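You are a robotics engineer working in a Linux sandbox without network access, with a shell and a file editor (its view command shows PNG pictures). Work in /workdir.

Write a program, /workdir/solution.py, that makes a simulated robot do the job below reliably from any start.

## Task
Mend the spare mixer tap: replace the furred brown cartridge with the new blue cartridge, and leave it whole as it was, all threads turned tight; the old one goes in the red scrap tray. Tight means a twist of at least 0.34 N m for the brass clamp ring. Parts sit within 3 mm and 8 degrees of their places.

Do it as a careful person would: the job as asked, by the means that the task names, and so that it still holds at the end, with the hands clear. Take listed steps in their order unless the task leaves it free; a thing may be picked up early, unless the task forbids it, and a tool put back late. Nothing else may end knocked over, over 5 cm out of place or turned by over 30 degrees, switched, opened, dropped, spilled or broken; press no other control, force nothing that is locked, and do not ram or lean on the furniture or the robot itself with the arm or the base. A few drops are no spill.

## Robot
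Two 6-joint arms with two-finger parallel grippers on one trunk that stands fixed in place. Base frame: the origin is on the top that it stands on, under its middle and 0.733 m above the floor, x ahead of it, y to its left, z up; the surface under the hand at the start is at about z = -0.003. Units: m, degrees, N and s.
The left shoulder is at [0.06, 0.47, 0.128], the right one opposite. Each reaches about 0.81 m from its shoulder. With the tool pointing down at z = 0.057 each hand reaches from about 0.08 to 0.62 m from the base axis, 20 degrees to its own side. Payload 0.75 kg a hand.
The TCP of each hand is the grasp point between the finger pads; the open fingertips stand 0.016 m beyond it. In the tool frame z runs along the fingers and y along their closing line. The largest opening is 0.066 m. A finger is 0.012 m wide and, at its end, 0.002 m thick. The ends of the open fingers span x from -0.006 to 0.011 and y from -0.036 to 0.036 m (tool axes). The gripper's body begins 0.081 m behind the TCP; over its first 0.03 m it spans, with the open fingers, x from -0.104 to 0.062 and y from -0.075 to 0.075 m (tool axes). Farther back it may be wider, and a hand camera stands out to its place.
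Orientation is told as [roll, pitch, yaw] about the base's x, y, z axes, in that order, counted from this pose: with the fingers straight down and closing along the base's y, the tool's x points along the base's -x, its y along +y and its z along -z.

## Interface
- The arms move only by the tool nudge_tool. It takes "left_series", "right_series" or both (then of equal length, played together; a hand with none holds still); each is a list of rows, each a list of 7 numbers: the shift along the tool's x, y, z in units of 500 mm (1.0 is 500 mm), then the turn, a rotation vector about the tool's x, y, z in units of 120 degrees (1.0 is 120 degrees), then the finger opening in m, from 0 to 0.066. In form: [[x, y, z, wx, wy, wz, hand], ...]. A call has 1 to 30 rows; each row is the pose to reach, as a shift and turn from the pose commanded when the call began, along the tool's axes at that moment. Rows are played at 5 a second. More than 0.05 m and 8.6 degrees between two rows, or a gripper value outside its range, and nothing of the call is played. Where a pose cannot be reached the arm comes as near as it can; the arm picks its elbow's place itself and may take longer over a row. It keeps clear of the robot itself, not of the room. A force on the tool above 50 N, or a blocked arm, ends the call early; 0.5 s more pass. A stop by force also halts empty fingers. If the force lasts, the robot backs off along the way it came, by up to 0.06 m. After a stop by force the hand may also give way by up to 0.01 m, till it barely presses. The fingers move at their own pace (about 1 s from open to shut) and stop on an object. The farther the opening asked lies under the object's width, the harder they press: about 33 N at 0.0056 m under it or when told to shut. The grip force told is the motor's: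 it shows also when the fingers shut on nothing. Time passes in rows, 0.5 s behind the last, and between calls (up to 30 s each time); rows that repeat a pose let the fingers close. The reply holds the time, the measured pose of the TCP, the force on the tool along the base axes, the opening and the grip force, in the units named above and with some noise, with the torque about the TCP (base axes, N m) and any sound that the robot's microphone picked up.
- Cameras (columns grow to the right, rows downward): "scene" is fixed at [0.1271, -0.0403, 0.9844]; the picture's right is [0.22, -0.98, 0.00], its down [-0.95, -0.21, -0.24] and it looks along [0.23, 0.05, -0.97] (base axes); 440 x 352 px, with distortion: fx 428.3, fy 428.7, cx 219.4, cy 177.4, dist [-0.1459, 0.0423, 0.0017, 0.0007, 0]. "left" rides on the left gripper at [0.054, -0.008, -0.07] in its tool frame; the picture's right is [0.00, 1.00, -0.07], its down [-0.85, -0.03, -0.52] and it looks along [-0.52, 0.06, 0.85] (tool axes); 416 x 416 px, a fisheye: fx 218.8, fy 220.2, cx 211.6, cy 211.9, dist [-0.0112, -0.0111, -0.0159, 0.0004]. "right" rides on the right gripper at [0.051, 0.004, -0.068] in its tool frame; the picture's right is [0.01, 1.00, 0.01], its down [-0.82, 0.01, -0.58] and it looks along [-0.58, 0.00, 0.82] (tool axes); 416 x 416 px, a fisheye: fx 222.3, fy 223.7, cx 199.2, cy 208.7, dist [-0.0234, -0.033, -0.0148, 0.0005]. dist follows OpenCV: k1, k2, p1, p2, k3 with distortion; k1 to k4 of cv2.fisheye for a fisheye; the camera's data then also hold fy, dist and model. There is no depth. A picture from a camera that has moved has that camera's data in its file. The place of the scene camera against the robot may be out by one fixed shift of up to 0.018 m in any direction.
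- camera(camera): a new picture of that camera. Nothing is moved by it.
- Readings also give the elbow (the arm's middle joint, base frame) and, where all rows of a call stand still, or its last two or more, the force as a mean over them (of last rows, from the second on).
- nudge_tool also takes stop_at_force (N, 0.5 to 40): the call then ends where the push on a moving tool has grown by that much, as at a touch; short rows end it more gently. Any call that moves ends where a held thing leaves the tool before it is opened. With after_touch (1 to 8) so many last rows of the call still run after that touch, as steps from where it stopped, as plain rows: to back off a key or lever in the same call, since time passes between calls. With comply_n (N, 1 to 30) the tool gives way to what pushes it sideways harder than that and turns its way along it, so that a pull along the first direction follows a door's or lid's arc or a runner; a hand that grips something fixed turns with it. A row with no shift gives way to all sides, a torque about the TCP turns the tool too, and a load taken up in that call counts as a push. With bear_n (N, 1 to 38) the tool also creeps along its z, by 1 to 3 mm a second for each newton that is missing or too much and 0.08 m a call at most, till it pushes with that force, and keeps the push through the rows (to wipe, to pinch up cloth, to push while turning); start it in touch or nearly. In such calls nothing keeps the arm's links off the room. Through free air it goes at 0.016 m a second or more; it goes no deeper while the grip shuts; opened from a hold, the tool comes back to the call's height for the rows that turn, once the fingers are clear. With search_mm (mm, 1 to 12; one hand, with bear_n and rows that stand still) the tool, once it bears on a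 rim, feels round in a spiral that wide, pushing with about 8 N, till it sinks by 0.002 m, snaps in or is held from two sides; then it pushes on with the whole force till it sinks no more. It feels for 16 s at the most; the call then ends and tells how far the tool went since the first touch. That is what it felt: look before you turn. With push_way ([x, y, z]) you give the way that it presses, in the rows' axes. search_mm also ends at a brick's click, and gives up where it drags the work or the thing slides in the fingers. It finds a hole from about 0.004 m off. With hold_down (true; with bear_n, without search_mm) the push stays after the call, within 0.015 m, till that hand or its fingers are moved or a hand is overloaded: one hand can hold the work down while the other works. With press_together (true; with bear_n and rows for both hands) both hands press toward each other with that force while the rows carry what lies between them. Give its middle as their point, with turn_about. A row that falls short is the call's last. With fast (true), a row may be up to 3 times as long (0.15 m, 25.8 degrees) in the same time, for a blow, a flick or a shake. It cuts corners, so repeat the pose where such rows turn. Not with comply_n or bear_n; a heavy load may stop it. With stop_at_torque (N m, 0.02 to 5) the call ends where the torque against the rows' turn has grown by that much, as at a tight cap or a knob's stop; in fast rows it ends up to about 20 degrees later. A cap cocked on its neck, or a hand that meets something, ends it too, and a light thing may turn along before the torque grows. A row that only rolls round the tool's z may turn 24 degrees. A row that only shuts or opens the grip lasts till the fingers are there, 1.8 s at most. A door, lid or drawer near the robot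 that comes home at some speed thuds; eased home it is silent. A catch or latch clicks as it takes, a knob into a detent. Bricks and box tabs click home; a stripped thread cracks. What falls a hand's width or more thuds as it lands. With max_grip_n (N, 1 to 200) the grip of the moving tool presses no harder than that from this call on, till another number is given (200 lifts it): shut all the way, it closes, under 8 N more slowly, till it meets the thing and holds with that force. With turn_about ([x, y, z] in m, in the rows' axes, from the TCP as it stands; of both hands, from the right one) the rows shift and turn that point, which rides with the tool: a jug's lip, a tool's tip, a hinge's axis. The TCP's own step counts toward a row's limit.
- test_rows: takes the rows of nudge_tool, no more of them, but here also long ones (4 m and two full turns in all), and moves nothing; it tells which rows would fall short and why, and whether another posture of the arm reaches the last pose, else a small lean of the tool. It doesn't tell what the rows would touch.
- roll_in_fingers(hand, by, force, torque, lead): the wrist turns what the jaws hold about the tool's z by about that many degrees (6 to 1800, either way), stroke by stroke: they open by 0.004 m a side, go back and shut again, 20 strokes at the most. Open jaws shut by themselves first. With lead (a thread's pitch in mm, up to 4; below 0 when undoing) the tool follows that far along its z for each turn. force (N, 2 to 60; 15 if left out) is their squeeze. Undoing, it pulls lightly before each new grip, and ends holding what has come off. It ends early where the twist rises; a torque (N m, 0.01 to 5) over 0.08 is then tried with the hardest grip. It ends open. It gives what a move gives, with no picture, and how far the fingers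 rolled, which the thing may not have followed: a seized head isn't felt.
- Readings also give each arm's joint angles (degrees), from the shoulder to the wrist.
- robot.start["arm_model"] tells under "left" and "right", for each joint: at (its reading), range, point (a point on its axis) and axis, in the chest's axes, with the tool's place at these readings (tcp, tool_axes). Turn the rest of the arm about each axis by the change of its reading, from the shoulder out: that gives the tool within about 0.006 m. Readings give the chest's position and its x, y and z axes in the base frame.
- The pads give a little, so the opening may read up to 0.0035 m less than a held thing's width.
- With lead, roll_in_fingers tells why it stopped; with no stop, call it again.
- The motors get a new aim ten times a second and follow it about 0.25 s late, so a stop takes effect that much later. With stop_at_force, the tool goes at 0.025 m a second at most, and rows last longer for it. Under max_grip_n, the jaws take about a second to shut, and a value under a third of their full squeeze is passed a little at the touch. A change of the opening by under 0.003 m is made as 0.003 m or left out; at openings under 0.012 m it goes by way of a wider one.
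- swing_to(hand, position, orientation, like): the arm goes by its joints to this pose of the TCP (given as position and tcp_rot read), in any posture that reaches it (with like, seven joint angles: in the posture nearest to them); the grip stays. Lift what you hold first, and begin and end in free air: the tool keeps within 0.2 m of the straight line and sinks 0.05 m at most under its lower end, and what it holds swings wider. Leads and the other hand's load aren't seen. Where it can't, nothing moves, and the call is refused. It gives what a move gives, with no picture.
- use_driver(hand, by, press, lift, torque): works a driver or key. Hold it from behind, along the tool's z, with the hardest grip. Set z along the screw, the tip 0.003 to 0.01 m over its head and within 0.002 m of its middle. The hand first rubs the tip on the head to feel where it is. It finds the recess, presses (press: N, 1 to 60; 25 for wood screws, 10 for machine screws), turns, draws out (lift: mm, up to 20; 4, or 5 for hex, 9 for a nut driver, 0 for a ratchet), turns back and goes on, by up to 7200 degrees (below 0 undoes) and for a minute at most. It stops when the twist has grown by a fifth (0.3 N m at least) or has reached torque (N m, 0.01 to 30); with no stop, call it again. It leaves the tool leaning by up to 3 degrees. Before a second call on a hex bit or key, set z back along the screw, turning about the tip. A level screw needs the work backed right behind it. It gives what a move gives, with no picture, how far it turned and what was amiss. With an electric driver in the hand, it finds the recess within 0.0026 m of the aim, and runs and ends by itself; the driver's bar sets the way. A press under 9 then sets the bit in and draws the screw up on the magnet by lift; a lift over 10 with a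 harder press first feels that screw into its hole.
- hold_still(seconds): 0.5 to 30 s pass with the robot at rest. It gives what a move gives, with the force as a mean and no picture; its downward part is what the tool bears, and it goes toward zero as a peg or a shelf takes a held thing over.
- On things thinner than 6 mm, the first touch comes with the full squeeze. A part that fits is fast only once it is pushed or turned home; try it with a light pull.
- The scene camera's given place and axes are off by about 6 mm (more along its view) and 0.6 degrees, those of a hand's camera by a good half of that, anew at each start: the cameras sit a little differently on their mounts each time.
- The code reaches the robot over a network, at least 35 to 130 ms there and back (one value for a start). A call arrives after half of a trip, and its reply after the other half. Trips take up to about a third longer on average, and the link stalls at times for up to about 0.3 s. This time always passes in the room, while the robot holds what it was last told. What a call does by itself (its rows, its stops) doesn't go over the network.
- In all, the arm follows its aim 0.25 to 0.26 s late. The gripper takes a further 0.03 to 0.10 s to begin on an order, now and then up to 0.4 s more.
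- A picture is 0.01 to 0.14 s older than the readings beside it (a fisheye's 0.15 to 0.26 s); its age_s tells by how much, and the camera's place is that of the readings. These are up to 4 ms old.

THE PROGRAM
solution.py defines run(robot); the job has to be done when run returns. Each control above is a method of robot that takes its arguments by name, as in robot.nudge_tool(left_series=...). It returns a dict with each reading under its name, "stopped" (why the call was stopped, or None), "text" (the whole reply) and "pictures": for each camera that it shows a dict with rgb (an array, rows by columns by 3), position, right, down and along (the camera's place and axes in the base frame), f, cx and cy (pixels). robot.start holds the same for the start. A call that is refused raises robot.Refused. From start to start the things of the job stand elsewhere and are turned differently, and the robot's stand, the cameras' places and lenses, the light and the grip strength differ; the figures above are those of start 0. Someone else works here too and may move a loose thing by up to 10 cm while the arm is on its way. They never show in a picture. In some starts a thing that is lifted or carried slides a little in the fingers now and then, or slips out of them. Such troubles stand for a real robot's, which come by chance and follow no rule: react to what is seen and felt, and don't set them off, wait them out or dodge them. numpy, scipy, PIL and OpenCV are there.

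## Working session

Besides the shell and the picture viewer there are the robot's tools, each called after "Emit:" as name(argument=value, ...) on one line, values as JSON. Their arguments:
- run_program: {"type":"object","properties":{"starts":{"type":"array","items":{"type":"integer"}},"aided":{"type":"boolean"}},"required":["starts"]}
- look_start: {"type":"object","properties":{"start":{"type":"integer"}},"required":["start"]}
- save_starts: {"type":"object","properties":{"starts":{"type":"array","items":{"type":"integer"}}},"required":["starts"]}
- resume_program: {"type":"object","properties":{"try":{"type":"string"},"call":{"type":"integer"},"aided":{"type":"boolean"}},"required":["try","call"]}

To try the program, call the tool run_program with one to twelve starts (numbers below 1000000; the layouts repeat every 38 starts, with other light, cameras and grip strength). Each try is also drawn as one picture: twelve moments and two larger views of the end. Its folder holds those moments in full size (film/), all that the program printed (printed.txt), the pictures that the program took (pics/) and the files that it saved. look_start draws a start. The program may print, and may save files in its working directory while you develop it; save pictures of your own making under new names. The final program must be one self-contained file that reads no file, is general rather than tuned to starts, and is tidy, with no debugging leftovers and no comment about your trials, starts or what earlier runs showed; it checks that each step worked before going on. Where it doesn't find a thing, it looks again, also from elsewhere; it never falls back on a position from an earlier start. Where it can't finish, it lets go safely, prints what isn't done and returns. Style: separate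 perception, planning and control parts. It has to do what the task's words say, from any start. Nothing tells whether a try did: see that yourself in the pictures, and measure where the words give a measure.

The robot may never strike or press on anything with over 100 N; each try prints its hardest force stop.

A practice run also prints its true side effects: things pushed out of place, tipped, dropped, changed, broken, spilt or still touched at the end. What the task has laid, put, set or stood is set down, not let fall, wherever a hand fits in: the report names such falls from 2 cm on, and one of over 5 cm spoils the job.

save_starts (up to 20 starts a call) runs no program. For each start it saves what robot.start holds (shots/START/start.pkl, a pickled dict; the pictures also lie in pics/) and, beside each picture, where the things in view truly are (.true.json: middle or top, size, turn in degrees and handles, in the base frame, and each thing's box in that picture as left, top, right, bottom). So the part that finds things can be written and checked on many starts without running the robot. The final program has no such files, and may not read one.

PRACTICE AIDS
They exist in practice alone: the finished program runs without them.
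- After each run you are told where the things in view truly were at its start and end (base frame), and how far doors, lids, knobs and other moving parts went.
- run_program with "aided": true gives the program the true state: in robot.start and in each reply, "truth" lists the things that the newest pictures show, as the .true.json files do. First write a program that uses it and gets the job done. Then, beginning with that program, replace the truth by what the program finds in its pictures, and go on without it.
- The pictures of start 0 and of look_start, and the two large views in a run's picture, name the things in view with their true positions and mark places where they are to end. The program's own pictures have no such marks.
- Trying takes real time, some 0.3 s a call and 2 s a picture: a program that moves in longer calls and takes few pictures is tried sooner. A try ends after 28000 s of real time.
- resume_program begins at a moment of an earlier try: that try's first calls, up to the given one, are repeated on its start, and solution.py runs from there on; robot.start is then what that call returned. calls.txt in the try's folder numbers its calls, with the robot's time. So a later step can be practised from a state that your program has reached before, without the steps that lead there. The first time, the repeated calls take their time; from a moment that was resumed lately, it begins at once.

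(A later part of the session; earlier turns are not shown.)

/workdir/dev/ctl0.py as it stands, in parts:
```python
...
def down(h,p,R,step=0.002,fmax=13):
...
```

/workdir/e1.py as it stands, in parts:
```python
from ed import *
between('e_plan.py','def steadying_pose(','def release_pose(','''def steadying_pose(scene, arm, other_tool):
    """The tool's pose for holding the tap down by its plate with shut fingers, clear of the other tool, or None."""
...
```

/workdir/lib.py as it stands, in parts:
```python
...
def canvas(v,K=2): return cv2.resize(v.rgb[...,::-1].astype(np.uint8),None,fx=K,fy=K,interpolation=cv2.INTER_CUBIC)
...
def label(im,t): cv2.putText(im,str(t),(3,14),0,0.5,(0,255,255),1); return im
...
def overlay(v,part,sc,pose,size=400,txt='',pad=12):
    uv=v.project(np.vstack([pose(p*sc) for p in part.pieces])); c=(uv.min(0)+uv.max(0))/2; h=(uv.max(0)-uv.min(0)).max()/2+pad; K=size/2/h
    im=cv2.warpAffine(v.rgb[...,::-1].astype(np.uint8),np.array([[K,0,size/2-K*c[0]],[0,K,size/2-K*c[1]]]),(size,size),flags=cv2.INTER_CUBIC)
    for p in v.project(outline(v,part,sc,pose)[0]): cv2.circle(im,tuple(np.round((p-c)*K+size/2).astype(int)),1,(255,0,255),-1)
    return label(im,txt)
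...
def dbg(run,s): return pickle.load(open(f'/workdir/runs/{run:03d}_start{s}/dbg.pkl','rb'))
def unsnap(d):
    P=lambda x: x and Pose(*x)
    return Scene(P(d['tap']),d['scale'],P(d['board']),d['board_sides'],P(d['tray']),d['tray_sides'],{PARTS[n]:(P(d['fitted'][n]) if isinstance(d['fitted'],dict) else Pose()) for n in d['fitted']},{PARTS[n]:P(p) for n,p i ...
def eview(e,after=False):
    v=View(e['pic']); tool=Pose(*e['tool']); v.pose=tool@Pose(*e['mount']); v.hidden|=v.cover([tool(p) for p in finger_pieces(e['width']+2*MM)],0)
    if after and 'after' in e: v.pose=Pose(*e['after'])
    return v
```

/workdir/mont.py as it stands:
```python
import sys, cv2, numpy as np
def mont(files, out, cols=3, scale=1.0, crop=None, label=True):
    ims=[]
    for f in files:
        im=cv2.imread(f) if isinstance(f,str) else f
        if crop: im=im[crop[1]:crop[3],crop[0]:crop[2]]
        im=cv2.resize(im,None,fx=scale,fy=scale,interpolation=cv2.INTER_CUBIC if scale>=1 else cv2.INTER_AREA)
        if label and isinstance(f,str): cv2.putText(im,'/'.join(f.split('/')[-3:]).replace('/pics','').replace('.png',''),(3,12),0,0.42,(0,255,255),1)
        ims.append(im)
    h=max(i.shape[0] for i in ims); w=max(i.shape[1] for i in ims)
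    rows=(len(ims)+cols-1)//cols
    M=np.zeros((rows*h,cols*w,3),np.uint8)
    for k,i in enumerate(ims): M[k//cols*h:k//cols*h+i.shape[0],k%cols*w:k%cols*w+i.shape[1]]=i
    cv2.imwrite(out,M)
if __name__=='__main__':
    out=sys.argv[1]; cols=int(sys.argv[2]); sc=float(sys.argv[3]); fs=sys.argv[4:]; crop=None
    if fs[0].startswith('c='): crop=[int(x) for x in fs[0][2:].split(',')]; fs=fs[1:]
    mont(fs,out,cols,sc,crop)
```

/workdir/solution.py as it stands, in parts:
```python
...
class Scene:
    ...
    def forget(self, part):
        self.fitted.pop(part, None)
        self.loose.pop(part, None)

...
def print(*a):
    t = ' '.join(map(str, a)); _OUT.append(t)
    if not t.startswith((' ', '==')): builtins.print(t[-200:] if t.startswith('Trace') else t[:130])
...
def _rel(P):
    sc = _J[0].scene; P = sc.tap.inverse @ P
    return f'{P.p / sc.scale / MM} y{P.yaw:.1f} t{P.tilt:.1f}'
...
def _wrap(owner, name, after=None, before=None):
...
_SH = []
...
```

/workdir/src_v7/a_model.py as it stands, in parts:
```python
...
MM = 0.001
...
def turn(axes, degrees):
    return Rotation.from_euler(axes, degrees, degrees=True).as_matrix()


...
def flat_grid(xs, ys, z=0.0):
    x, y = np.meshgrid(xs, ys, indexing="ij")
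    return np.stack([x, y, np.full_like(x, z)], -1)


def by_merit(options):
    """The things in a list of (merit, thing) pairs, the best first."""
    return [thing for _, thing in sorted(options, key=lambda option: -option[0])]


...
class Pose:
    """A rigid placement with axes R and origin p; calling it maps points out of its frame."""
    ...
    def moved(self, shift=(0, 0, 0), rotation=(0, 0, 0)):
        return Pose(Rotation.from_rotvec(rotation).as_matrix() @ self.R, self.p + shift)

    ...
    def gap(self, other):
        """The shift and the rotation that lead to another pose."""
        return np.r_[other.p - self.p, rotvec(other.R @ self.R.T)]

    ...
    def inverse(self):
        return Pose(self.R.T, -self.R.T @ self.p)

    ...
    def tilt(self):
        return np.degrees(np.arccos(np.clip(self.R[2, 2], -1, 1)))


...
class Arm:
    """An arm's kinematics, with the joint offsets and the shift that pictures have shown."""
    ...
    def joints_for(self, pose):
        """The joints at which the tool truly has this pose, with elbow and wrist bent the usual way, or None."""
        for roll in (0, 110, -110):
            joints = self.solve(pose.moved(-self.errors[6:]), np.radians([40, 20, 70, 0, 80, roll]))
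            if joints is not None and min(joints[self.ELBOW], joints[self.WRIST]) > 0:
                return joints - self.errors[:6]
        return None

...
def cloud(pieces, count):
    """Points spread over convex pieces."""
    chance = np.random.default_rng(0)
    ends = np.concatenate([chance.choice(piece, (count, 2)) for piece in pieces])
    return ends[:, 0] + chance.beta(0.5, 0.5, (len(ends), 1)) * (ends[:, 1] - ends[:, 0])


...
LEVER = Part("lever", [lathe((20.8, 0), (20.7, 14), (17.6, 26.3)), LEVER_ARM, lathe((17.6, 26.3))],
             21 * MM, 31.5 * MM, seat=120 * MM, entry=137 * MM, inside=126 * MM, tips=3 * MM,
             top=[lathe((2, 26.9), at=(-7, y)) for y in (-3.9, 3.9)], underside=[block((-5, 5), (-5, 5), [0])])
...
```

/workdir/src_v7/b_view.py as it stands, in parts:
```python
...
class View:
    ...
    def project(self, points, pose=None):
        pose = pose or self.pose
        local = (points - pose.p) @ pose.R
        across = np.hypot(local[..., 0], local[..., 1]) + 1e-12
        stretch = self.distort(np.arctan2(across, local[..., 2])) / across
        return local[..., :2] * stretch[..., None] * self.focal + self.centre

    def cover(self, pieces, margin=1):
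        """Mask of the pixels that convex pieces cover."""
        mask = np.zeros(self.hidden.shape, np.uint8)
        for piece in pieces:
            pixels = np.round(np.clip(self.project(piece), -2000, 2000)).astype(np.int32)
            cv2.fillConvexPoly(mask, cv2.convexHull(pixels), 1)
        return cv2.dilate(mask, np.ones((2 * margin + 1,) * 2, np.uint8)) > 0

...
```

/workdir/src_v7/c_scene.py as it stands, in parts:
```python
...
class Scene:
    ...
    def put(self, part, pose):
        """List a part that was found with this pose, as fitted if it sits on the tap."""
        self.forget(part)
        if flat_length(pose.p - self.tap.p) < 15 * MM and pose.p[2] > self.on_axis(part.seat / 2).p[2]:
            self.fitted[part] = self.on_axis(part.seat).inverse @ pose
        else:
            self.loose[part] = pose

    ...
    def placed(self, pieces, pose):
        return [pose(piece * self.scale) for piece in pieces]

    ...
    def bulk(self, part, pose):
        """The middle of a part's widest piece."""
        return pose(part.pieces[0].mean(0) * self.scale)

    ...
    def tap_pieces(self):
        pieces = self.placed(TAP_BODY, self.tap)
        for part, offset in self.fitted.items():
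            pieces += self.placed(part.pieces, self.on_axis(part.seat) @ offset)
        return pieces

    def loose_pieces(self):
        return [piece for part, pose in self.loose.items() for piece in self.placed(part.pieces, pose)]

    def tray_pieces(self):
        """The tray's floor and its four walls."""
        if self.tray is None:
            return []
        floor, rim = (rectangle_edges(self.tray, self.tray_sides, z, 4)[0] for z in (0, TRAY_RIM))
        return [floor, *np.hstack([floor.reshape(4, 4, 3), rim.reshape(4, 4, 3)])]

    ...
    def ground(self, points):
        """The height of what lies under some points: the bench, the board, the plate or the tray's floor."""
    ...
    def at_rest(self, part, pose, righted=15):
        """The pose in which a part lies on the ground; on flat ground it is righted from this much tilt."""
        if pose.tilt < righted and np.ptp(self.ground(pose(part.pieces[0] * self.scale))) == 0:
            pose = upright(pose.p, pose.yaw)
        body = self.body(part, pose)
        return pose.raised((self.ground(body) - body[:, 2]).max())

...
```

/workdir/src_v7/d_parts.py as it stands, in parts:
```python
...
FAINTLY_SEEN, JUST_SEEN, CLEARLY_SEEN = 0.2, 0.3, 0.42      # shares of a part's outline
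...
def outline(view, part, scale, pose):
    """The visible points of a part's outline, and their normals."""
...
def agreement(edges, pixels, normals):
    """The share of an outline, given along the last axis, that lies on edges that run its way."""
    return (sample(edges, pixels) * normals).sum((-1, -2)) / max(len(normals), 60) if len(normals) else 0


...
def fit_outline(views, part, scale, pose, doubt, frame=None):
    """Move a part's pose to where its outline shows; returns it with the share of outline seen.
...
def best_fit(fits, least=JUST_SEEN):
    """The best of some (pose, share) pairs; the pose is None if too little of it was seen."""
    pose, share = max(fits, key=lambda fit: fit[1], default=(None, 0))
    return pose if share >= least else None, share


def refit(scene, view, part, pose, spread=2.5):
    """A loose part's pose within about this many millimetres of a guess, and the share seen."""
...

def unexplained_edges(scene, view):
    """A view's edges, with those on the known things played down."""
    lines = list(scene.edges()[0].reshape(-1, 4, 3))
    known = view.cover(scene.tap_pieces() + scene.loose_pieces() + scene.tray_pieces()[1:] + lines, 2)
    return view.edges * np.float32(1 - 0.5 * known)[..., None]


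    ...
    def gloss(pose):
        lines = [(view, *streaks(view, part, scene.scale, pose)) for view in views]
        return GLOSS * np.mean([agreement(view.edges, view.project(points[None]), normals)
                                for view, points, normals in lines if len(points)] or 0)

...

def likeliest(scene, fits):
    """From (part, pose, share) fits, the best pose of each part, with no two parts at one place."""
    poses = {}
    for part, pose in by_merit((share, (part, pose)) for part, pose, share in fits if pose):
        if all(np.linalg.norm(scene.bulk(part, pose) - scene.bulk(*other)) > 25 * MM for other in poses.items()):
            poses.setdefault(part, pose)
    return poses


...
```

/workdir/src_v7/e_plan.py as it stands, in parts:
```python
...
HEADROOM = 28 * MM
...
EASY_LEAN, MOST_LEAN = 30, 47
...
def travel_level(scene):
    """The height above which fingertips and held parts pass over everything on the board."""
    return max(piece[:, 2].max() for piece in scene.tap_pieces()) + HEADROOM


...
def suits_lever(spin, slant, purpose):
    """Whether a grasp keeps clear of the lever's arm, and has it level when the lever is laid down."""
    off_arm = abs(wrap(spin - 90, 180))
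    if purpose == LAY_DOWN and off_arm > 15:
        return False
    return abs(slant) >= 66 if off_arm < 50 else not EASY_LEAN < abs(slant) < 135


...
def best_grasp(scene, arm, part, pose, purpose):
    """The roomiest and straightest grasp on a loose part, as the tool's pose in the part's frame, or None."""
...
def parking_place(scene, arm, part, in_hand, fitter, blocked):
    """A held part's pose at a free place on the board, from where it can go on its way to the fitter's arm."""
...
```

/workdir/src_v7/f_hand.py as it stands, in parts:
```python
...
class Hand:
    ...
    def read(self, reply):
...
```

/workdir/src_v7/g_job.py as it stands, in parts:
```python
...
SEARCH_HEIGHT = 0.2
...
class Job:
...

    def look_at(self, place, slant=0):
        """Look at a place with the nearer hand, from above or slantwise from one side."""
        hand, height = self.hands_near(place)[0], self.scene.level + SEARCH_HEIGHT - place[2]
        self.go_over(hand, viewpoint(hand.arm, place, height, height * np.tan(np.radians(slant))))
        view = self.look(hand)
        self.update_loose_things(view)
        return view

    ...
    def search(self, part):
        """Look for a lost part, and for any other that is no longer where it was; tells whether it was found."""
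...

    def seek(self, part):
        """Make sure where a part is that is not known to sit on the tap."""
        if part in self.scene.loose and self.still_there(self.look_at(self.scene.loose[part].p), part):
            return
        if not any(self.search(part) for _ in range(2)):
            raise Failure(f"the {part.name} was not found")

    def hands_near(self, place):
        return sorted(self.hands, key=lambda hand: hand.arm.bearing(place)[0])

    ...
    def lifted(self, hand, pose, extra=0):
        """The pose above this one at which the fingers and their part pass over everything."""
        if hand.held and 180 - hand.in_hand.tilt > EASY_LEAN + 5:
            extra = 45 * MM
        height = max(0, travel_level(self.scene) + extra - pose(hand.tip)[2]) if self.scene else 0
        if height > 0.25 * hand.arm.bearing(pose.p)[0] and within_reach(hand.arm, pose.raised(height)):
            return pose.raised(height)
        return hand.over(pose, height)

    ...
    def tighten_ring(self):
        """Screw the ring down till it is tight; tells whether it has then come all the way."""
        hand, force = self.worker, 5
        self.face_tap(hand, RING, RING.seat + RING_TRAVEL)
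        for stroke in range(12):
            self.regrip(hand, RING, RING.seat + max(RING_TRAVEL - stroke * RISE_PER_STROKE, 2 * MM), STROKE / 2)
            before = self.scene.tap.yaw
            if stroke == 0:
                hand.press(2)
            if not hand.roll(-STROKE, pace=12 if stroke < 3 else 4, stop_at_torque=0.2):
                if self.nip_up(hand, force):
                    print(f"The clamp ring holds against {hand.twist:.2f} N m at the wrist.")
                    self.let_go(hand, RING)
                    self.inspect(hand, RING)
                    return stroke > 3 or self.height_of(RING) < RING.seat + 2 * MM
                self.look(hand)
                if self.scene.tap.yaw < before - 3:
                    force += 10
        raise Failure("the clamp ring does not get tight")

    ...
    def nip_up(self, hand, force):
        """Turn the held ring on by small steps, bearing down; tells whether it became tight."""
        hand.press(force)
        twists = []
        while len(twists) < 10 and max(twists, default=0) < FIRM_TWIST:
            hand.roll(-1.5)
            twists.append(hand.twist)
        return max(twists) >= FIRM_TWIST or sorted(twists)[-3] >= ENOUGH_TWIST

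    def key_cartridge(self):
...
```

Emit:
resume_program(try="051_start140", call=136, aided=true)

```text
start 140: the program ran to its end; ended at 678 s after 138 calls; force stops 0; side effects: none; picture: runs/053_start140/film.png
truly, at the start (base frame, m): new blue cartridge middle [0.344, 0.19, 0.044], turned -140.0 degrees; chrome cover middle [0.327, 0.02, 0.108], turned -71.0 degrees; tap lever middle [0.296, 0.01, 0.15], turned -71.0 degrees; red scrap tray top [0.4, -0.217, 0.013], turned -78.0 degrees; spare mixer tap middle [0.297, 0.01, 0.056], turned -71.0 degrees; mixer work board middle [0.299, 0.0, 0.004], turned -77.0 degrees; red scrap tray middle [0.4, -0.217, 0.021], turned -78.0 degrees; mixer tap leaflet middle [0.596, 0.089, 0.13], turned -77.0 degrees
truly, at the end (base frame, m): new blue cartridge middle [0.344, 0.19, 0.044], turned -140.0 degrees; chrome cover middle [0.327, 0.02, 0.108], turned -71.0 degrees; tap lever middle [0.29, 0.008, 0.119], turned -113.0 degrees; furred brown cartridge middle [0.327, 0.02, 0.116], turned -71.0 degrees; red scrap tray top [0.4, -0.217, 0.013], turned -78.0 degrees; red scrap tray middle [0.4, -0.217, 0.021], turned -78.0 degrees; blue pyjama top middle [0.385, 0.5, 0.031], its own corners (two of the hem, then the upper outer ends) [[0.414, 0.422, 0.005], [0.401, 0.49, 0.005], [0.485, 0.564, 0.005], [0.341, 0.424, 0.005]], the middle of its top edge [0.398, 0.587, 0.009], 20% lying open; spare mixer tap middle [0.297, 0.01, 0.056], turned -71.0 degrees; mixer work board middle [0.299, 0.0, 0.004], turned -77.0 degrees; pyjama basket middle [0.447, 0.491, 0.042], turned 21.0 degrees
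TRUE TRUE centre [-37.2   0.4 106.2] y-42 t79 {'name': 'tap lever', 'centre': [0.29, 0.008, 0.119], 'size': [0.044, 0.109, 0.033],
```

```bash
cd /workdir && cp solution_051.py solution.py && grep -v "tray\| new " runs/053_start140/dbg.txt | cut -c1-150 | tail -28; cat > t37.py <<'EOF'
from lib import *
D=dbg(53,140); L=D['log']; n=len(L); print(n)
mont([label(canvas(eview(L[i],True),0.8),i) for i in range(n-16,n-8)],'v/a.png',4)
EOF
python t37.py
```

```text
     resid [1.6 1.7 2.3 1.6 0.8 0.8 1.1 1.9 0.7 0.6]
   look#10 c46 l d[-0.8 -2.1 -1.6][-0.2  0.1 -0. ] tap[0. 0.]0.0 [41 81]/[41 86] 
   look#11 c49 l d[ 2.1 -0.9 -1.1][ 0.1 -0.2 -0. ] tap[-0.  -0.5]0.2 [ 82 110]/[ 82 114] 
   look#12 c53 l d[-0.5  1.2  3.3][-0.1  0.3 -0. ] tap[-0.1 -0.4]0.2 [100  71]/[111  75] 
   look#13 c56 l d[ 1.3 -0.6 -0.3][ 0.  -0.2  0. ] tap[0.3 0.2]-0.7 [105  80]/[109  82] 
   look#14 c62 r d[ 0.5  0.6 -0.4][ 0.2 -0.1  0.1] tap[0.  0.4]0.1 [95 46]/[105  46] 
   look#15 c65 r d[ 1.4 -0.7 -0.6][-0.2 -0.1 -0.1] tap[0.1 0.5]0.4 [94 67]/[99 70] 
   look#16 c68 r d[-1.   3.   3.5][0.5 0.2 0.1] tap[ 0.2 -1.9]-0.1 [70 37]/[97 38] 
   look#17 c71 r d[ 2.6  0.5 -2.8][-0.6 -0.1 -0. ] tap[ 3.4 -2.7]0.3 [26 80]/[50 80] [34 80]/[51 80] 
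== take off the lever (call 71, t 489.4, cpu 14)
   look#18 c77 l d[ 1.7 -2.   1.5][-0.1 -0.2 -0.1] tap[-1.8  0.2]-0.5 [104  34]/[113  40] 
   look#19 c80 l d[-0.7 -1.8  0.3][0.3 0.4 0.1] tap[-1.1  0.9]0.1 [108  63]/[127  63] 
   look#20 c84 l d[-2.   0.  -1.1][-0.  -0.1 -0.1] tap[-0.3  0. ]0.2 [81 73]/[101  75] 
   look#21 c90 r d[-1.5 -4.3  1.7][0.2 0.3 0.3] tap[0.2 1.8]-0.3 [102  71]/[110  82] 
   look#22 c93 r d[0.4 0.8 1. ][ 0.5 -0.2 -0. ] tap[0.2 0.4]0.2 [112  60]/[115  69] 
   look#23 c96 r d[0.9 0.7 1.2][ 0.3 -0.3  0. ] tap[0.4 0.1]-0.0 [110  38]/[127  39] 
   look#24 c104 l d[0.9 1.6 1.7][ 0.  -0.1  0.2] tap[-0.8 -0.4]0.1 [84 59]/[103  59] 
   look#25 c107 l d[-0.6  0.1 -0.5][-0.3  0.1 -0. ] tap[-0.8 -0.3]-0.0 [116  62]/[138  63] 
   look#26 c111 l d[-1.3  0.3 -1.8][ 0.1  0.1 -0. ] tap[0. 0.]0.0 [40 82]/[40 87] 
   look#27 c114 l d[ 1.8 -0.2 -0.9][-0.1 -0.  -0.1] tap[0.2 0.7]0.2 [ 80 110]/[ 81 113] 
   look#28 c118 l d[-0.9  1.2  1.7][-0.1  0.2  0.1] tap[-0.1 -0.3]0.1 [98 73]/[110  79] 
   look#29 c121 l d[ 0.8 -0.8 -0.1][-0.1 -0.2 -0.1] tap[0.2 0.1]-0.3 [101  79]/[109  81] 
   look#30 c127 r d[-1.3  0.4 -1.7][-0.1  0.2  0. ] tap[0.3 0.1]-0.1 [94 43]/[103  43] 
   look#31 c130 r d[ 0.9 -0.6 -0.6][-0.2 -0.1 -0. ] tap[0.  0.9]0.2 [87 68]/[98 71] 
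   look#32 c133 r d[-1.3  3.2  3. ][ 0.5  0.2 -0. ] tap[ 0.2 -2. ]-0.0 [73 36]/[97 38] 
   look#33 c136 r d[ 2.5  0.9 -2.1][-0.7 -0.1  0.1] tap[0.9 4.7]0.0 [25 82]/[48 83] [33 81]/[50 82] 
TRUE TRUE centre [-37.2   0.4 106.2] y-42 t79 {'name': 'tap lever', 'centre': [0.29, 0.008, 0.119], 'size': [0.044, 0.109, 0.033], 'yaw': -113.0, 'til
 END calls 136 pics 34 t 677.5
34
```

View /workdir/v/a.png

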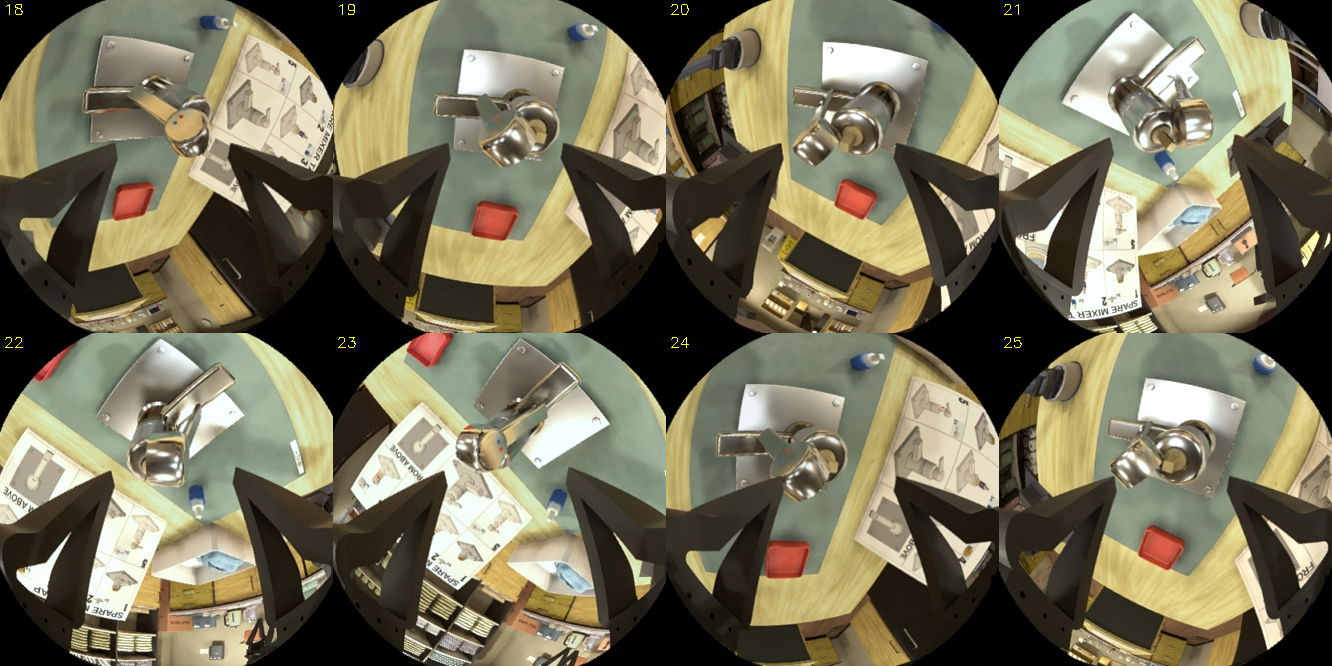

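```bash
cd /workdir && cat > t38.py <<'EOF'
from lib import *
def find_lodged(scene, views, part, N=1200, TOP=16, blur=2.5, step=5):
    views = [copy.copy(view) for view in views]
    for view in views:
        view.edges = unexplained_edges(scene, view)
    fields = [cv2.GaussianBlur(view.edges, (0, 0), blur) for view in views]
    span = np.arange(-60, 61) * step * MM
    grid = flat_grid(span, span) + scene.tap.p
    heights = scene.ground(grid); flat = heights.copy()
    def cells(points): return tuple(np.moveaxis(np.round((points - grid[0, 0])[..., :2] / (step * MM)).astype(int), -1, 0))
    tap = cloud(scene.tap_pieces(), 5000)
    np.maximum.at(heights, cells(tap), tap[:, 2])
    spots = grid[ndimage.distance_transform_edt(heights == flat) * step * MM < part.radius + 8 * MM][:, None]
    t0=time.time(); guesses = []
    own = cloud(scene.placed(part.pieces, Pose()), 30)
    for axes in Rotation.random(N, random_state=0).as_matrix():
        pose = Pose(axes)
        shifts = spots - scene.bulk(part, pose)
        bodies = pose(own) + shifts
        shifts[:, 0, 2] += (heights[cells(bodies)] - bodies[..., 2]).max(1)
        shares = np.zeros(len(shifts))
        for view, edges in zip(views, fields):
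            points, normals = outline(view, part, scene.scale, pose.moved(shifts.mean((0, 1))))
            shares += agreement(edges, view.project(points[::4] + shifts - shifts.mean(0)), normals[::4]) / len(views)
        guesses.append((shares.max(), pose.moved(shifts[shares.argmax(), 0])))
    print(len(spots), time.time()-t0)
    fits=[]
    for pose in by_merit(guesses)[:TOP]:
        for shift, rock in ((5, 15), (3, 8), (1.5, 4)):
            pose, share = fit_outline(views, part, scene.scale, pose, (shift,)*3+(rock,)*3, Pose(p=scene.bulk(part, pose)))
        fits.append((pose, share))
    print(time.time()-t0)
    for pose, share in fits:
        P=scene.tap.inverse@pose; print(f'{share:.2f}', scene.bulk(part,P)/scene.scale/MM, P.R[:,0], P.R[:,2])
    return best_fit(fits, 0)
if __name__=='__main__':
    D=dbg(53,140); L=D['log']; idx=list(map(int,sys.argv[1:]))
    views=[eview(L[i],True) for i in idx]; sc=unsnap(L[idx[-1]]['scene_after'])
    pose,share=find_lodged(sc,views,LEVER)
    mont([overlay(eview(L[i],True),LEVER,sc.scale,pose,330,i,30) for i in range(18,26)],'v/a.png',4)
EOF
python t38.py 18 20 21 23
```

```text
793 25.68180513381958
45.323384523391724
0.18 [12.82 52.45 27.84] [ 0.95  0.17 -0.24] [ 0.18 -0.98  0.03]
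0.17 [10.02 52.81 31.81] [ 0.87  0.12 -0.49] [ 0.15 -0.99  0.02]
0.23 [-28.84  -2.86 135.94] [ 0.2  -0.04  0.98] [-0.76  0.62  0.18]
0.23 [-28.83  -2.83 135.91] [ 0.2  -0.04  0.98] [-0.76  0.62  0.18]
0.15 [-16.18  30.66 125.4 ] [-0.67 -0.61  0.41] [ 0.6  -0.13  0.79]
0.23 [-28.81  -2.83 135.91] [ 0.2  -0.04  0.98] [-0.76  0.62  0.18]
0.17 [ 33.79  29.04 120.33] [-0.62 -0.7   0.35] [-0.6   0.14 -0.79]
0.21 [-28.82  -3.6  135.83] [0.48 0.32 0.82] [-0.73  0.66  0.17]
0.15 [-56.51  34.67  35.56] [-0.95 -0.27  0.17] [ 0.31 -0.89  0.34]
0.15 [  6.06  20.61 157.2 ] [-0.58 -0.63  0.52] [-0.74  0.14 -0.65]
0.17 [-49.01  41.46  49.6 ] [-0.92 -0.18  0.36] [ 0.22 -0.97  0.08]
0.18 [ 18.2   23.08 131.76] [-0.48 -0.84  0.23] [-0.61  0.14 -0.78]
0.15 [-23.89  -4.04 141.66] [-0.23 -0.88  0.42] [0.6  0.21 0.77]
0.17 [-44.46  40.98  30.52] [-0.95 -0.23  0.22] [ 0.26 -0.96  0.08]
0.12 [ -7.87  44.64 118.29] [-0.74 -0.52  0.42] [ 0.62 -0.3   0.72]
0.16 [ 18.57 -20.15 153.11] [-0.79  0.18 -0.58] [ 0.33  0.93 -0.16]
```

View /workdir/v/a.png

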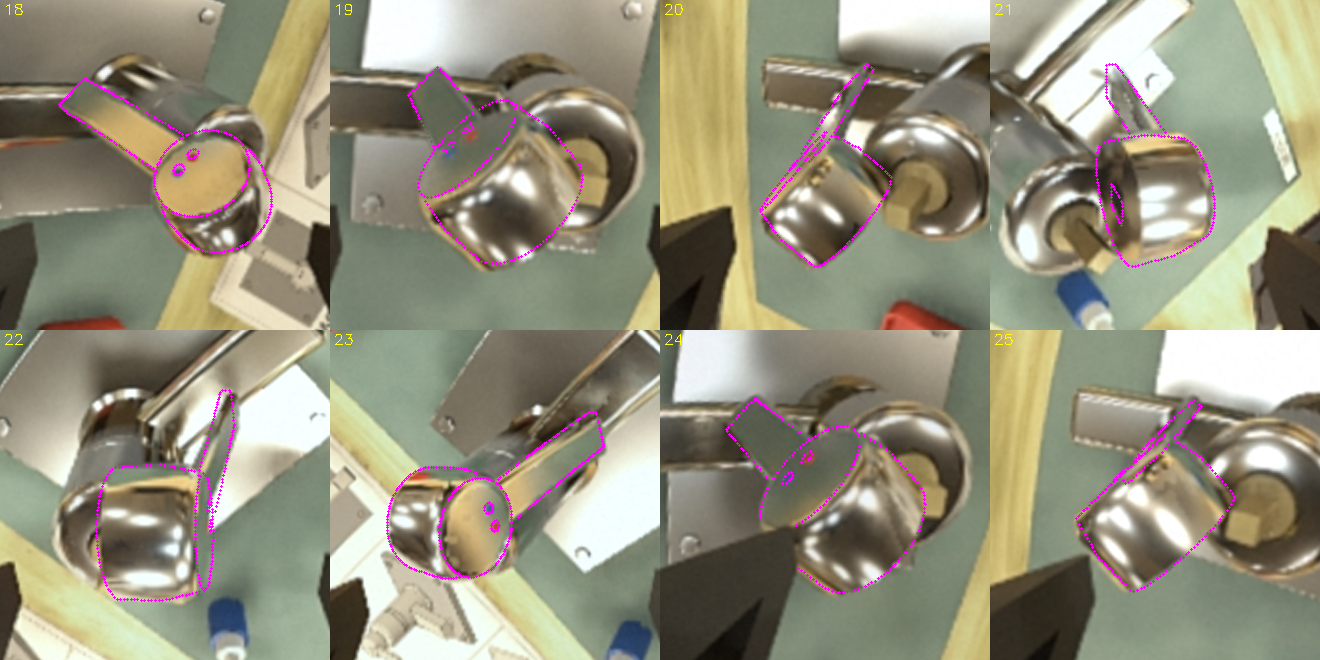

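```bash
cd /workdir && (python t38.py 18 19 20 | sort -r | head -12 > /tmp/a.txt &  python t38.py 21 22 23 | sort -r | head -12 > /tmp/b.txt; wait; cat /tmp/a.txt; echo; cat /tmp/b.txt; echo;  python t38.py 24 25 | sort -r | head -12); cat dropset.py | head -60; cat fset.py | head -40
```

```text
795 19.915735244750977
34.838372230529785
0.24 [-27.97  -3.61 135.97] [ 0.19 -0.07  0.98] [-0.74  0.64  0.19]
0.24 [-27.64  -3.18 135.42] [ 0.19 -0.04  0.98] [-0.7   0.69  0.17]
0.21 [-5.42 67.94 33.62] [ 0.94 -0.02  0.35] [ 0.03  1.   -0.02]
0.18 [-146.31   -1.66   55.47] [ 0.28 -0.74  0.61] [-0.86  0.09  0.51]
0.17 [-78.3    2.96  70.3 ] [-0.74 -0.12  0.66] [-0.26  0.96 -0.11]
0.17 [-57.93  34.8   31.68] [-0.56 -0.27 -0.78] [ 0.09 -0.96  0.26]
0.17 [-56.35  37.4   34.18] [-0.92 -0.32 -0.23] [ 0.21 -0.89  0.41]
0.17 [-143.82    0.65   59.7 ] [ 0.3  -0.72  0.63] [-0.86  0.08  0.5 ]
0.17 [ -8.16  31.09 128.22] [-0.61 -0.64  0.47] [ 0.64 -0.04  0.77]
0.16 [13.41 51.02 29.99] [ 0.97  0.15 -0.18] [ 0.19 -0.95  0.26]

793 20.665112018585205
35.576496601104736
0.26 [-28.93  -2.91 135.48] [ 0.21 -0.06  0.98] [-0.72  0.67  0.19]
0.26 [-28.92  -2.9  135.48] [ 0.21 -0.06  0.98] [-0.72  0.67  0.19]
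0.26 [-28.92  -2.89 135.51] [ 0.21 -0.06  0.98] [-0.72  0.66  0.19]
0.26 [-28.92  -2.89 135.48] [ 0.21 -0.06  0.98] [-0.72  0.67  0.19]
0.19 [-24.38  -3.87 141.07] [-0.43 -0.69  0.58] [0.57 0.29 0.77]
0.18 [-90.43 -38.3   15.01] [-0.03  0.94  0.33] [-1.   -0.01 -0.09]
0.18 [-24.52  -3.04 141.35] [-0.25 -0.74  0.63] [0.49 0.47 0.73]
0.15 [-66.2  -35.36  33.39] [-0.88 -0.07  0.47] [0.12 0.93 0.36]
0.15 [-57.05 -36.    25.71] [ 0.28 -0.19 -0.94] [-0.85 -0.51 -0.15]
0.15 [ 37.57  40.75 115.51] [ 0.4   0.89 -0.23] [ 0.74 -0.17  0.65]

794 13.258005380630493
22.05294680595398
0.28 [-136.21   11.94   88.48] [-0.24 -0.96 -0.1 ] [-0.87  0.17  0.46]
0.24 [-139.49   16.36   46.79] [0.13 0.99 0.04] [-0.92  0.1   0.38]
0.21 [-138.68  -16.05   42.  ] [ 0.58 -0.48  0.65] [-0.74  0.01  0.67]
0.21 [-128.71  -39.62   68.49] [ 0.03 -0.98  0.22] [-0.52  0.17  0.83]
0.20 [-42.72  39.34  27.57] [-0.05  0.06 -1.  ] [-0.99 -0.12  0.04]
0.20 [-140.83   14.36   46.45] [-0.48  0.63 -0.61] [-0.85 -0.17  0.5 ]
0.19 [-117.51   -0.08   75.12] [-0.11  0.97 -0.23] [-0.87  0.02  0.49]
0.18 [-43.05  39.41  28.15] [-0.06  0.07 -1.  ] [-1.   -0.06  0.05]
0.18 [-135.29  -10.64   45.65] [ 0.39 -0.92  0.08] [-0.73 -0.25  0.63]
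0.18 [-130.79  -14.52   43.96] [-0.45  0.11 -0.88] [-0.89 -0.08  0.45]
from lib import *
KEY={'old cartridge': 'brown', 'new cartridge': 'new blue', 'clamp ring': 'ring', 'cover': 'cover', 'lever': 'lever'}
def cases(run=37):
    for f in sorted(glob.glob(f'runs/{run:03d}*/dbg.pkl')):
        d=pickle.load(open(f,'rb')); L=d['log']; s=int(f.split('start')[1].split('/')[0])
        for name in KEY:
            idx=[i for i,e in enumerate(L) if e.get('held')==name]
            if not idx or idx[-1]+2>=len(L) or s==20: continue
            es=L[idx[-1]+1:idx[-1]+3]; t=next((t for e in es for n,t in e['truth'].items() if KEY[name] in n),None)
            if t and t['centre'][2]>-0.1: yield s,PARTS[name],es,t
def crop(v,c,size=190,span=0.13):
    uv=v.project(np.array(c)); K=size/span*np.linalg.norm(c-v.pose.p)/220
    M=np.array([[K,0,size/2-K*uv[0]],[0,K,size/2-K*uv[1]]])
    return cv2.warpAffine(v.rgb[...,::-1].astype(np.uint8),M,(size,size),flags=cv2.INTER_CUBIC),M
if __name__=='__main__':
    ims=[]
    for s,part,es,t in sorted(cases(),key=lambda c:c[1].name):
        v=max((eview(e,True) for e in es),key=lambda v:-v.project(np.array(t['centre']))[1])
        ims.append(label(crop(v,t['centre'])[0],f"{s} t{t['tilt']}"))
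    mont(ims,'v/drops.png',7)
from dropset import *
def searches(runs,ontap=False):
    for r in runs:
        for f in sorted(glob.glob(f'runs/{r:03d}*/dbg.pkl')):
            L=pickle.load(open(f,'rb'))['log']; s=int(f.split('start')[1].split('/')[0])
            for i,e in enumerate(L):
                if 'search' in e and (e['search'][1] is None)==ontap:
                    name,place,sc=e['search']; t=next((t for x in (e,L[i-1]) for n,t in x['truth'].items() if KEY[name] in n),None)
                    yield f'{r}/{s}#{i}',PARTS[name],L[i-1:i+1],t,place,unsnap(sc)
```

```bash
cd /workdir && cat ed.py && cat > /tmp/e.py <<'EOF'
import sys; sys.path.insert(0,'/workdir')
def sub(f,a,b):
    p=f'/workdir/src/{f}.py'; s=open(p).read(); assert s.count(a)==1,(f,a,s.count(a)); open(p,'w').write(s.replace(a,b))
sub('d_parts','''def unexplained_edges(scene, view):
    """A view's edges, with those on the known things played down."""
    lines = list(scene.edges()[0].reshape(-1, 4, 3))
    known = view.cover(scene.tap_pieces() + scene.loose_pieces() + scene.tray_pieces()[1:] + lines, 2)
    return view.edges * np.float32(1 - 0.5 * known)[..., None]
''','''def unexplained(scene, view):
    """A copy of a view in which the edges on the known things are played down."""
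    lines = list(scene.edges()[0].reshape(-1, 4, 3))
    known = view.cover(scene.tap_pieces() + scene.loose_pieces() + scene.tray_pieces()[1:] + lines, 2)
    view = copy.copy(view)
    view.edges = view.edges * np.float32(1 - 0.5 * known)[..., None]
    return view


def best_shift(views, fields, part, scale, pose, shifts):
    """Try a part's pose with each of some shifts against blurred edges; returns the best share and its pose."""
    shares = np.zeros(len(shifts))
    for view, edges in zip(views, fields):
        points, normals = outline(view, part, scale, pose.moved(shifts.mean((0, 1))))
        shares += agreement(edges, view.project(points[::2] + shifts - shifts.mean(0)), normals[::2]) / len(views)
    return shares.max(), pose.moved(shifts[shares.argmax(), 0])
''')
sub('d_parts','''    views = [copy.copy(view) for view in views]
    for view in views:
        view.edges = unexplained_edges(scene, view)
''','''    views = [unexplained(scene, view) for view in views]
''')
sub('d_parts','''        shares = np.zeros(len(shifts))
        for view, edges in zip(views, fields):
            points, normals = outline(view, part, scene.scale, pose.moved(shifts.mean((0, 1))))
            shares += agreement(edges, view.project(points[::2] + shifts - shifts.mean(0)), normals[::2]) / len(views)
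        pose = pose.moved(shifts[shares.argmax(), 0])
        return shares.max() + gloss(pose) / 2, pose
''','''        share, pose = best_shift(views, fields, part, scene.scale, pose, shifts)
        return share + gloss(pose) / 2, pose
''')
sub('d_parts','''def likeliest(scene, fits):''','''def find_lodged(scene, views, part):
    """The pose of a part that is caught on the tap at any angle, or None."""
    views = [unexplained(scene, view) for view in views]
    fields = [cv2.GaussianBlur(view.edges, (0, 0), 2.5) for view in views]
    cell = 5 * MM
    span = np.arange(-60, 61) * cell
    grid = scene.tap.p + flat_grid(span, span)

    def cells(points):
        indices = np.round((points - grid[0, 0]) / cell).astype(int)
        return indices[..., 0], indices[..., 1]

    tap, relief = cloud(scene.tap_pieces(), 5000), scene.ground(grid)
    np.maximum.at(relief, cells(tap), tap[:, 2])
    spots = grid[ndimage.distance_transform_edt(relief == scene.ground(grid)) * cell < part.radius + 8 * MM]
    guesses, fits, body = [], [], cloud(part.pieces, 30) * scene.scale
    for pose in map(Pose, Rotation.random(1500, 0).as_matrix()):
        shifts = spots[:, None] - scene.bulk(part, pose)
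        bodies = pose(body) + shifts
        shifts[:, 0, 2] += (relief[cells(bodies)] - bodies[..., 2]).max(1)
        guesses.append(best_shift(views, fields, part, scene.scale, pose, shifts))
    for pose in by_merit(guesses)[:12]:
        for shift, rock in ((5, 15), (3, 8), (1.5, 4)):
            pose, share = fit_outline(views, part, scene.scale, pose, np.repeat([shift, rock], 3),
                                      Pose(p=scene.bulk(part, pose)))
        fits.append((pose, share))
    return best_fit(fits, FAINTLY_SEEN)[0]


def likeliest(scene, fits):''')
sub('c_scene','''        """The pose in which a part lies on the ground; on flat ground it is righted from this much tilt."""
        if pose.tilt''','''        """The pose in which a part lies, if it is not lodged high up; flat ground rights it from this much tilt."""
        if self.body(part, pose)[:, 2].min() > self.level + 30 * MM:
            return pose
        if pose.tilt''')
sub('e_plan','''for piece in scene.tap_pieces()) + HEADROOM''','''for piece in scene.tap_pieces() + scene.loose_pieces()) + HEADROOM''')
sub('g_job','''    def look_at(self, place, slant=0):
        """Look at a place with the nearer hand, from above or slantwise from one side."""
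        hand, height = self.hands_near(place)[0], self.scene.level + SEARCH_HEIGHT - place[2]
''','''    def look_at(self, place, slant=0, hand=None):
        """Look at a place from above or slantwise from one side, with the nearer hand if none is given."""
        hand, height = hand or self.hands_near(place)[0], self.scene.level + SEARCH_HEIGHT - place[2]
''')
sub('g_job','''    def seek(self, part):''','''    def search_round_tap(self):
        """Look from all sides whether the lever's long arm has caught on the tap; tells whether it was found."""
        scene, place = self.scene, self.scene.tap([-30 * MM, 0, 100 * MM])
        views = [self.look_at(place, slant, hand) for hand in self.hands for slant in (-30, 0, 30)]
        pose = find_lodged(scene, views, LEVER)
        if pose:
            scene.put(LEVER, pose)
        return bool(pose)

    def seek(self, part):''')
sub('g_job','''        if not any(self.search(part) for _ in range(2)):''','''        if not (any(self.search(part) for _ in range(2)) or (part is LEVER and self.search_round_tap())):''')
sub('g_job','''                    print(f"The clamp ring holds against {hand.twist:.2f} N m at the wrist.")
''','')
sub('g_job','''            twists.append(hand.twist)
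''','''            twists.append(hand.twist)
        print(f"The clamp ring took a twist of {max(twists):.2f} N m at the wrist.")
''')
EOF
python /tmp/e.py && cat > t38.py <<'EOF'
from lib import *
D=dbg(53,140); L=D['log']; idx=range(18,24)
views=[eview(L[i],True) for i in idx]; sc=unsnap(L[idx[-1]]['scene_after'])
t=time.time(); pose=find_lodged(sc,views,LEVER); P=sc.tap.inverse@pose; print(time.time()-t, sc.bulk(LEVER,P)/sc.scale/MM, P.R[:,0], P.R[:,2], P.p/MM)
pickle.dump((pose.R,pose.p),open('/tmp/lodged.pkl','wb'))
sc.put(LEVER,pose); print([p.name for p in sc.loose])
for i in range(18,34): 
    q,s=refit(sc,eview(L[i],True),LEVER,pose); print(i,f'{s:.2f}',pose.gap(q)[:3]/MM)
for side in ('left','right'):
    arm=Arm(D['start'],side)
    for purpose in range(4):
        g=best_grasp(sc,arm,LEVER,pose,purpose); print(side,purpose,g and (g.yaw,180-g.tilt,180-(pose@g).tilt,np.degrees(arm.joints_for(pose@g))))
EOF
python t38.py
```

```text
def sub(f,a,b,n=1):
    f='/workdir/src/'+f; s=open(f).read(); assert s.count(a)>=1,(f,a); assert n==0 or s.count(a)==n,(f,a,s.count(a)); open(f,'w').write(s.replace(a,b))
def between(f,a,b,new):
    f='/workdir/src/'+f; s=open(f).read(); i=s.index(a); j=s.index(b,i+1) if b else len(s); open(f,'w').write(s[:i]+new+s[j:])
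115.59784531593323 [-29.14  -4.61 136.49] [ 0.2  -0.09  0.98] [-0.72  0.66  0.21] [-20.   -13.87 137.61]
['new cartridge', 'lever']
18 0.51 [ 2.85 -2.37 -3.08]
19 0.32 [ 1.39 -1.67 -2.56]
20 0.32 [-0.51 -1.14 -2.24]
21 0.40 [-1.05  2.05 -1.52]
22 0.34 [ 0.25 -0.07 -0.06]
23 0.44 [ 1.78  1.91 -2.76]
24 0.37 [ 0.11  0.29 -2.2 ]
25 0.31 [-1.59 -5.28 -3.62]
26 0.00 [-0.  0. -0.]
27 0.42 [ 1.68 -1.45 -0.83]
28 0.37 [-0.72 -2.13  1.27]
29 0.49 [ 0.45  1.36 -0.86]
30 0.39 [-2.09  2.63 -1.84]
31 0.31 [-1.56  0.33  1.05]
32 0.07 [ 0.81 -0.35 -1.11]
33 0.00 [-0.  0. -0.]
left 0 None
left 1 None
left 2 None
left 3 None
right 0 None
right 1 None
right 2 None
right 3 None
```

```bash
cd /workdir && python - <<'EOF'
from ed import *
sub('e_plan.py','''    return abs(slant) >= 66 if off_arm < 50 else not EASY_LEAN < abs(slant) < 135
''','''    steepest = EASY_LEAN if slant * np.cos(np.radians(spin)) > 0 else 45
    return abs(slant) >= 66 if off_arm < 50 else not steepest < abs(slant) < 135
''')
EOF
cat > t39.py <<'EOF'
from lib import *
D=dbg(53,140); L=D['log']; sc=unsnap(L[23]['scene_after']); pose=Pose(*pickle.load(open('/tmp/lodged.pkl','rb'))); sc.put(LEVER,pose)
for yaw in (0,40,80):
  pose2=sc.tap@Pose(p=[-0.04,0,0])@Pose(turn('z',yaw))@Pose(p=[0.04,0,0])@sc.tap.inverse@pose
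  for side in ('left','right'):
    arm=Arm(D['start'],side)
    for purpose in (1,):
        g=best_grasp(sc,arm,LEVER,pose2,purpose); print(yaw,side,purpose,g and (g.yaw,180-g.tilt,180-(pose2@g).tilt,np.degrees(arm.joints_for(pose2@g))))
        if g:
            p=parking_place(sc,arm,LEVER,g.inverse,arm,[]); print('   place',sc.tap.inverse(p.p)/MM,p.tilt,p.yaw, travel_level(sc)-sc.level)
EOF
python t39.py
```

```text
0 left 1 (np.float64(165.0), np.float64(32.99999999999997), np.float64(45.856438284803914), array([  77.04,   19.38,   89.84,  -49.23,   56.52, -110.16]))
   place [-74.68 147.26   1.12] 2.9999999999999227 -165.01963227018112 0.18939602554246743
0 right 1 (np.float64(165.0), np.float64(32.99999999999997), np.float64(45.856438284803914), array([ 79.1 ,  36.02,  62.23, -45.77,  87.5 , -66.1 ]))
   place [-115.92 -138.02    1.12] 2.9999999999999227 -165.01963227018112 0.18939602554246743
40 left 1 (np.float64(-0.0), np.float64(45.0), np.float64(33.27964451233882), array([ 74.32,  30.09,  66.51, -33.49,  81.92,  97.09]))
   place [-50.8  144.82   5.54] 15.000000000000018 -0.0 0.18939602554246743
40 right 1 (np.float64(-0.0), np.float64(45.0), np.float64(33.27964451233882), array([ 73.58,  25.38,  74.28, -31.88,  67.1 ,  64.34]))
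   place [ -80.11 -141.68    5.54] 15.000000000000018 -0.0 0.18939602554246743
80 left 1 (np.float64(-165.00000000000003), np.float64(36.0), np.float64(44.742312982782295), array([ 77.37,  49.91,  36.3 , -42.22, 112.06, -45.08]))
   place [-72.24 171.14   2.24] 6.000000000000026 165.0784968251521 0.18939602554246743
80 right 1 (np.float64(-165.00000000000003), np.float64(36.0), np.float64(44.742312982782295), array([  72.2 ,   13.34,   98.3 ,  -40.15,   35.04, -148.83]))
   place [ -80.11 -141.68    2.24] 6.000000000000026 -164.9215031748479 0.18939602554246743
```

```bash
cd /workdir && python - <<'EOF'
from ed import *
sub('g_job.py','''            extra = 45 * MM
''','''            extra = 45 * MM
        if hand.held:
            extra = max(extra, pose(hand.tip)[2] - self.scene.body(hand.held, pose @ hand.in_hand)[:, 2].min())
''')
EOF
./mk.sh d && cat >> solution.py <<'EOF'
_wrap(Job, 'look_over', lambda r, c, j: j.scene.forget(LEVER))
_wrap(None, 'find_lodged', lambda r, c, *a: print('   FALLEN lodged', r and _rel(r), *_SH[2::3]), lambda *a: _SH.clear())
_run0 = _run
def _run(r):
    r.start = dict(r.r.start, pictures={s: r.r.camera(camera=s)['pictures'][s] for s in ('left', 'right')}); _run0(r)
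EOF
```

```text
(no output)
```

Emit:
resume_program(try="051_start140", call=136)

```text
start 140: the program ran to its end; ended at 2622 s after 1765 calls; force stops 4, the hardest at 50 N; side effects: none; picture: runs/054_start140/film.png
truly, at the start (base frame, m): new blue cartridge middle [0.344, 0.19, 0.044], turned -140.0 degrees; chrome cover middle [0.327, 0.02, 0.108], turned -71.0 degrees; tap lever middle [0.296, 0.01, 0.15], turned -71.0 degrees; red scrap tray top [0.4, -0.217, 0.013], turned -78.0 degrees; spare mixer tap middle [0.297, 0.01, 0.056], turned -71.0 degrees; mixer work board middle [0.299, 0.0, 0.004], turned -77.0 degrees; red scrap tray middle [0.4, -0.217, 0.021], turned -78.0 degrees; mixer tap leaflet middle [0.596, 0.089, 0.13], turned -77.0 degrees
truly, at the end (base frame, m): chrome cover middle [0.327, 0.021, 0.108], turned -75.0 degrees; tap lever middle [0.296, 0.01, 0.15], turned -70.0 degrees; furred brown cartridge middle [0.403, -0.218, 0.048], turned -48.0 degrees; red scrap tray top [0.4, -0.218, 0.013], turned -78.0 degrees; blue pyjama top middle [0.385, 0.5, 0.031], its own corners (two of the hem, then the upper outer ends) [[0.414, 0.422, 0.005], [0.401, 0.49, 0.005], [0.485, 0.564, 0.005], [0.341, 0.424, 0.005]], the middle of its top edge [0.398, 0.587, 0.009], 20% lying open; red scrap tray middle [0.4, -0.218, 0.021], turned -78.0 degrees; pyjama basket middle [0.447, 0.491, 0.042], turned 21.0 degrees; spare mixer tap middle [0.297, 0.011, 0.056], turned -71.0 degrees
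The clamp ring took a twist of 0.71 N m at the wrist.
The cartridge is replaced and the tap is whole again.
```

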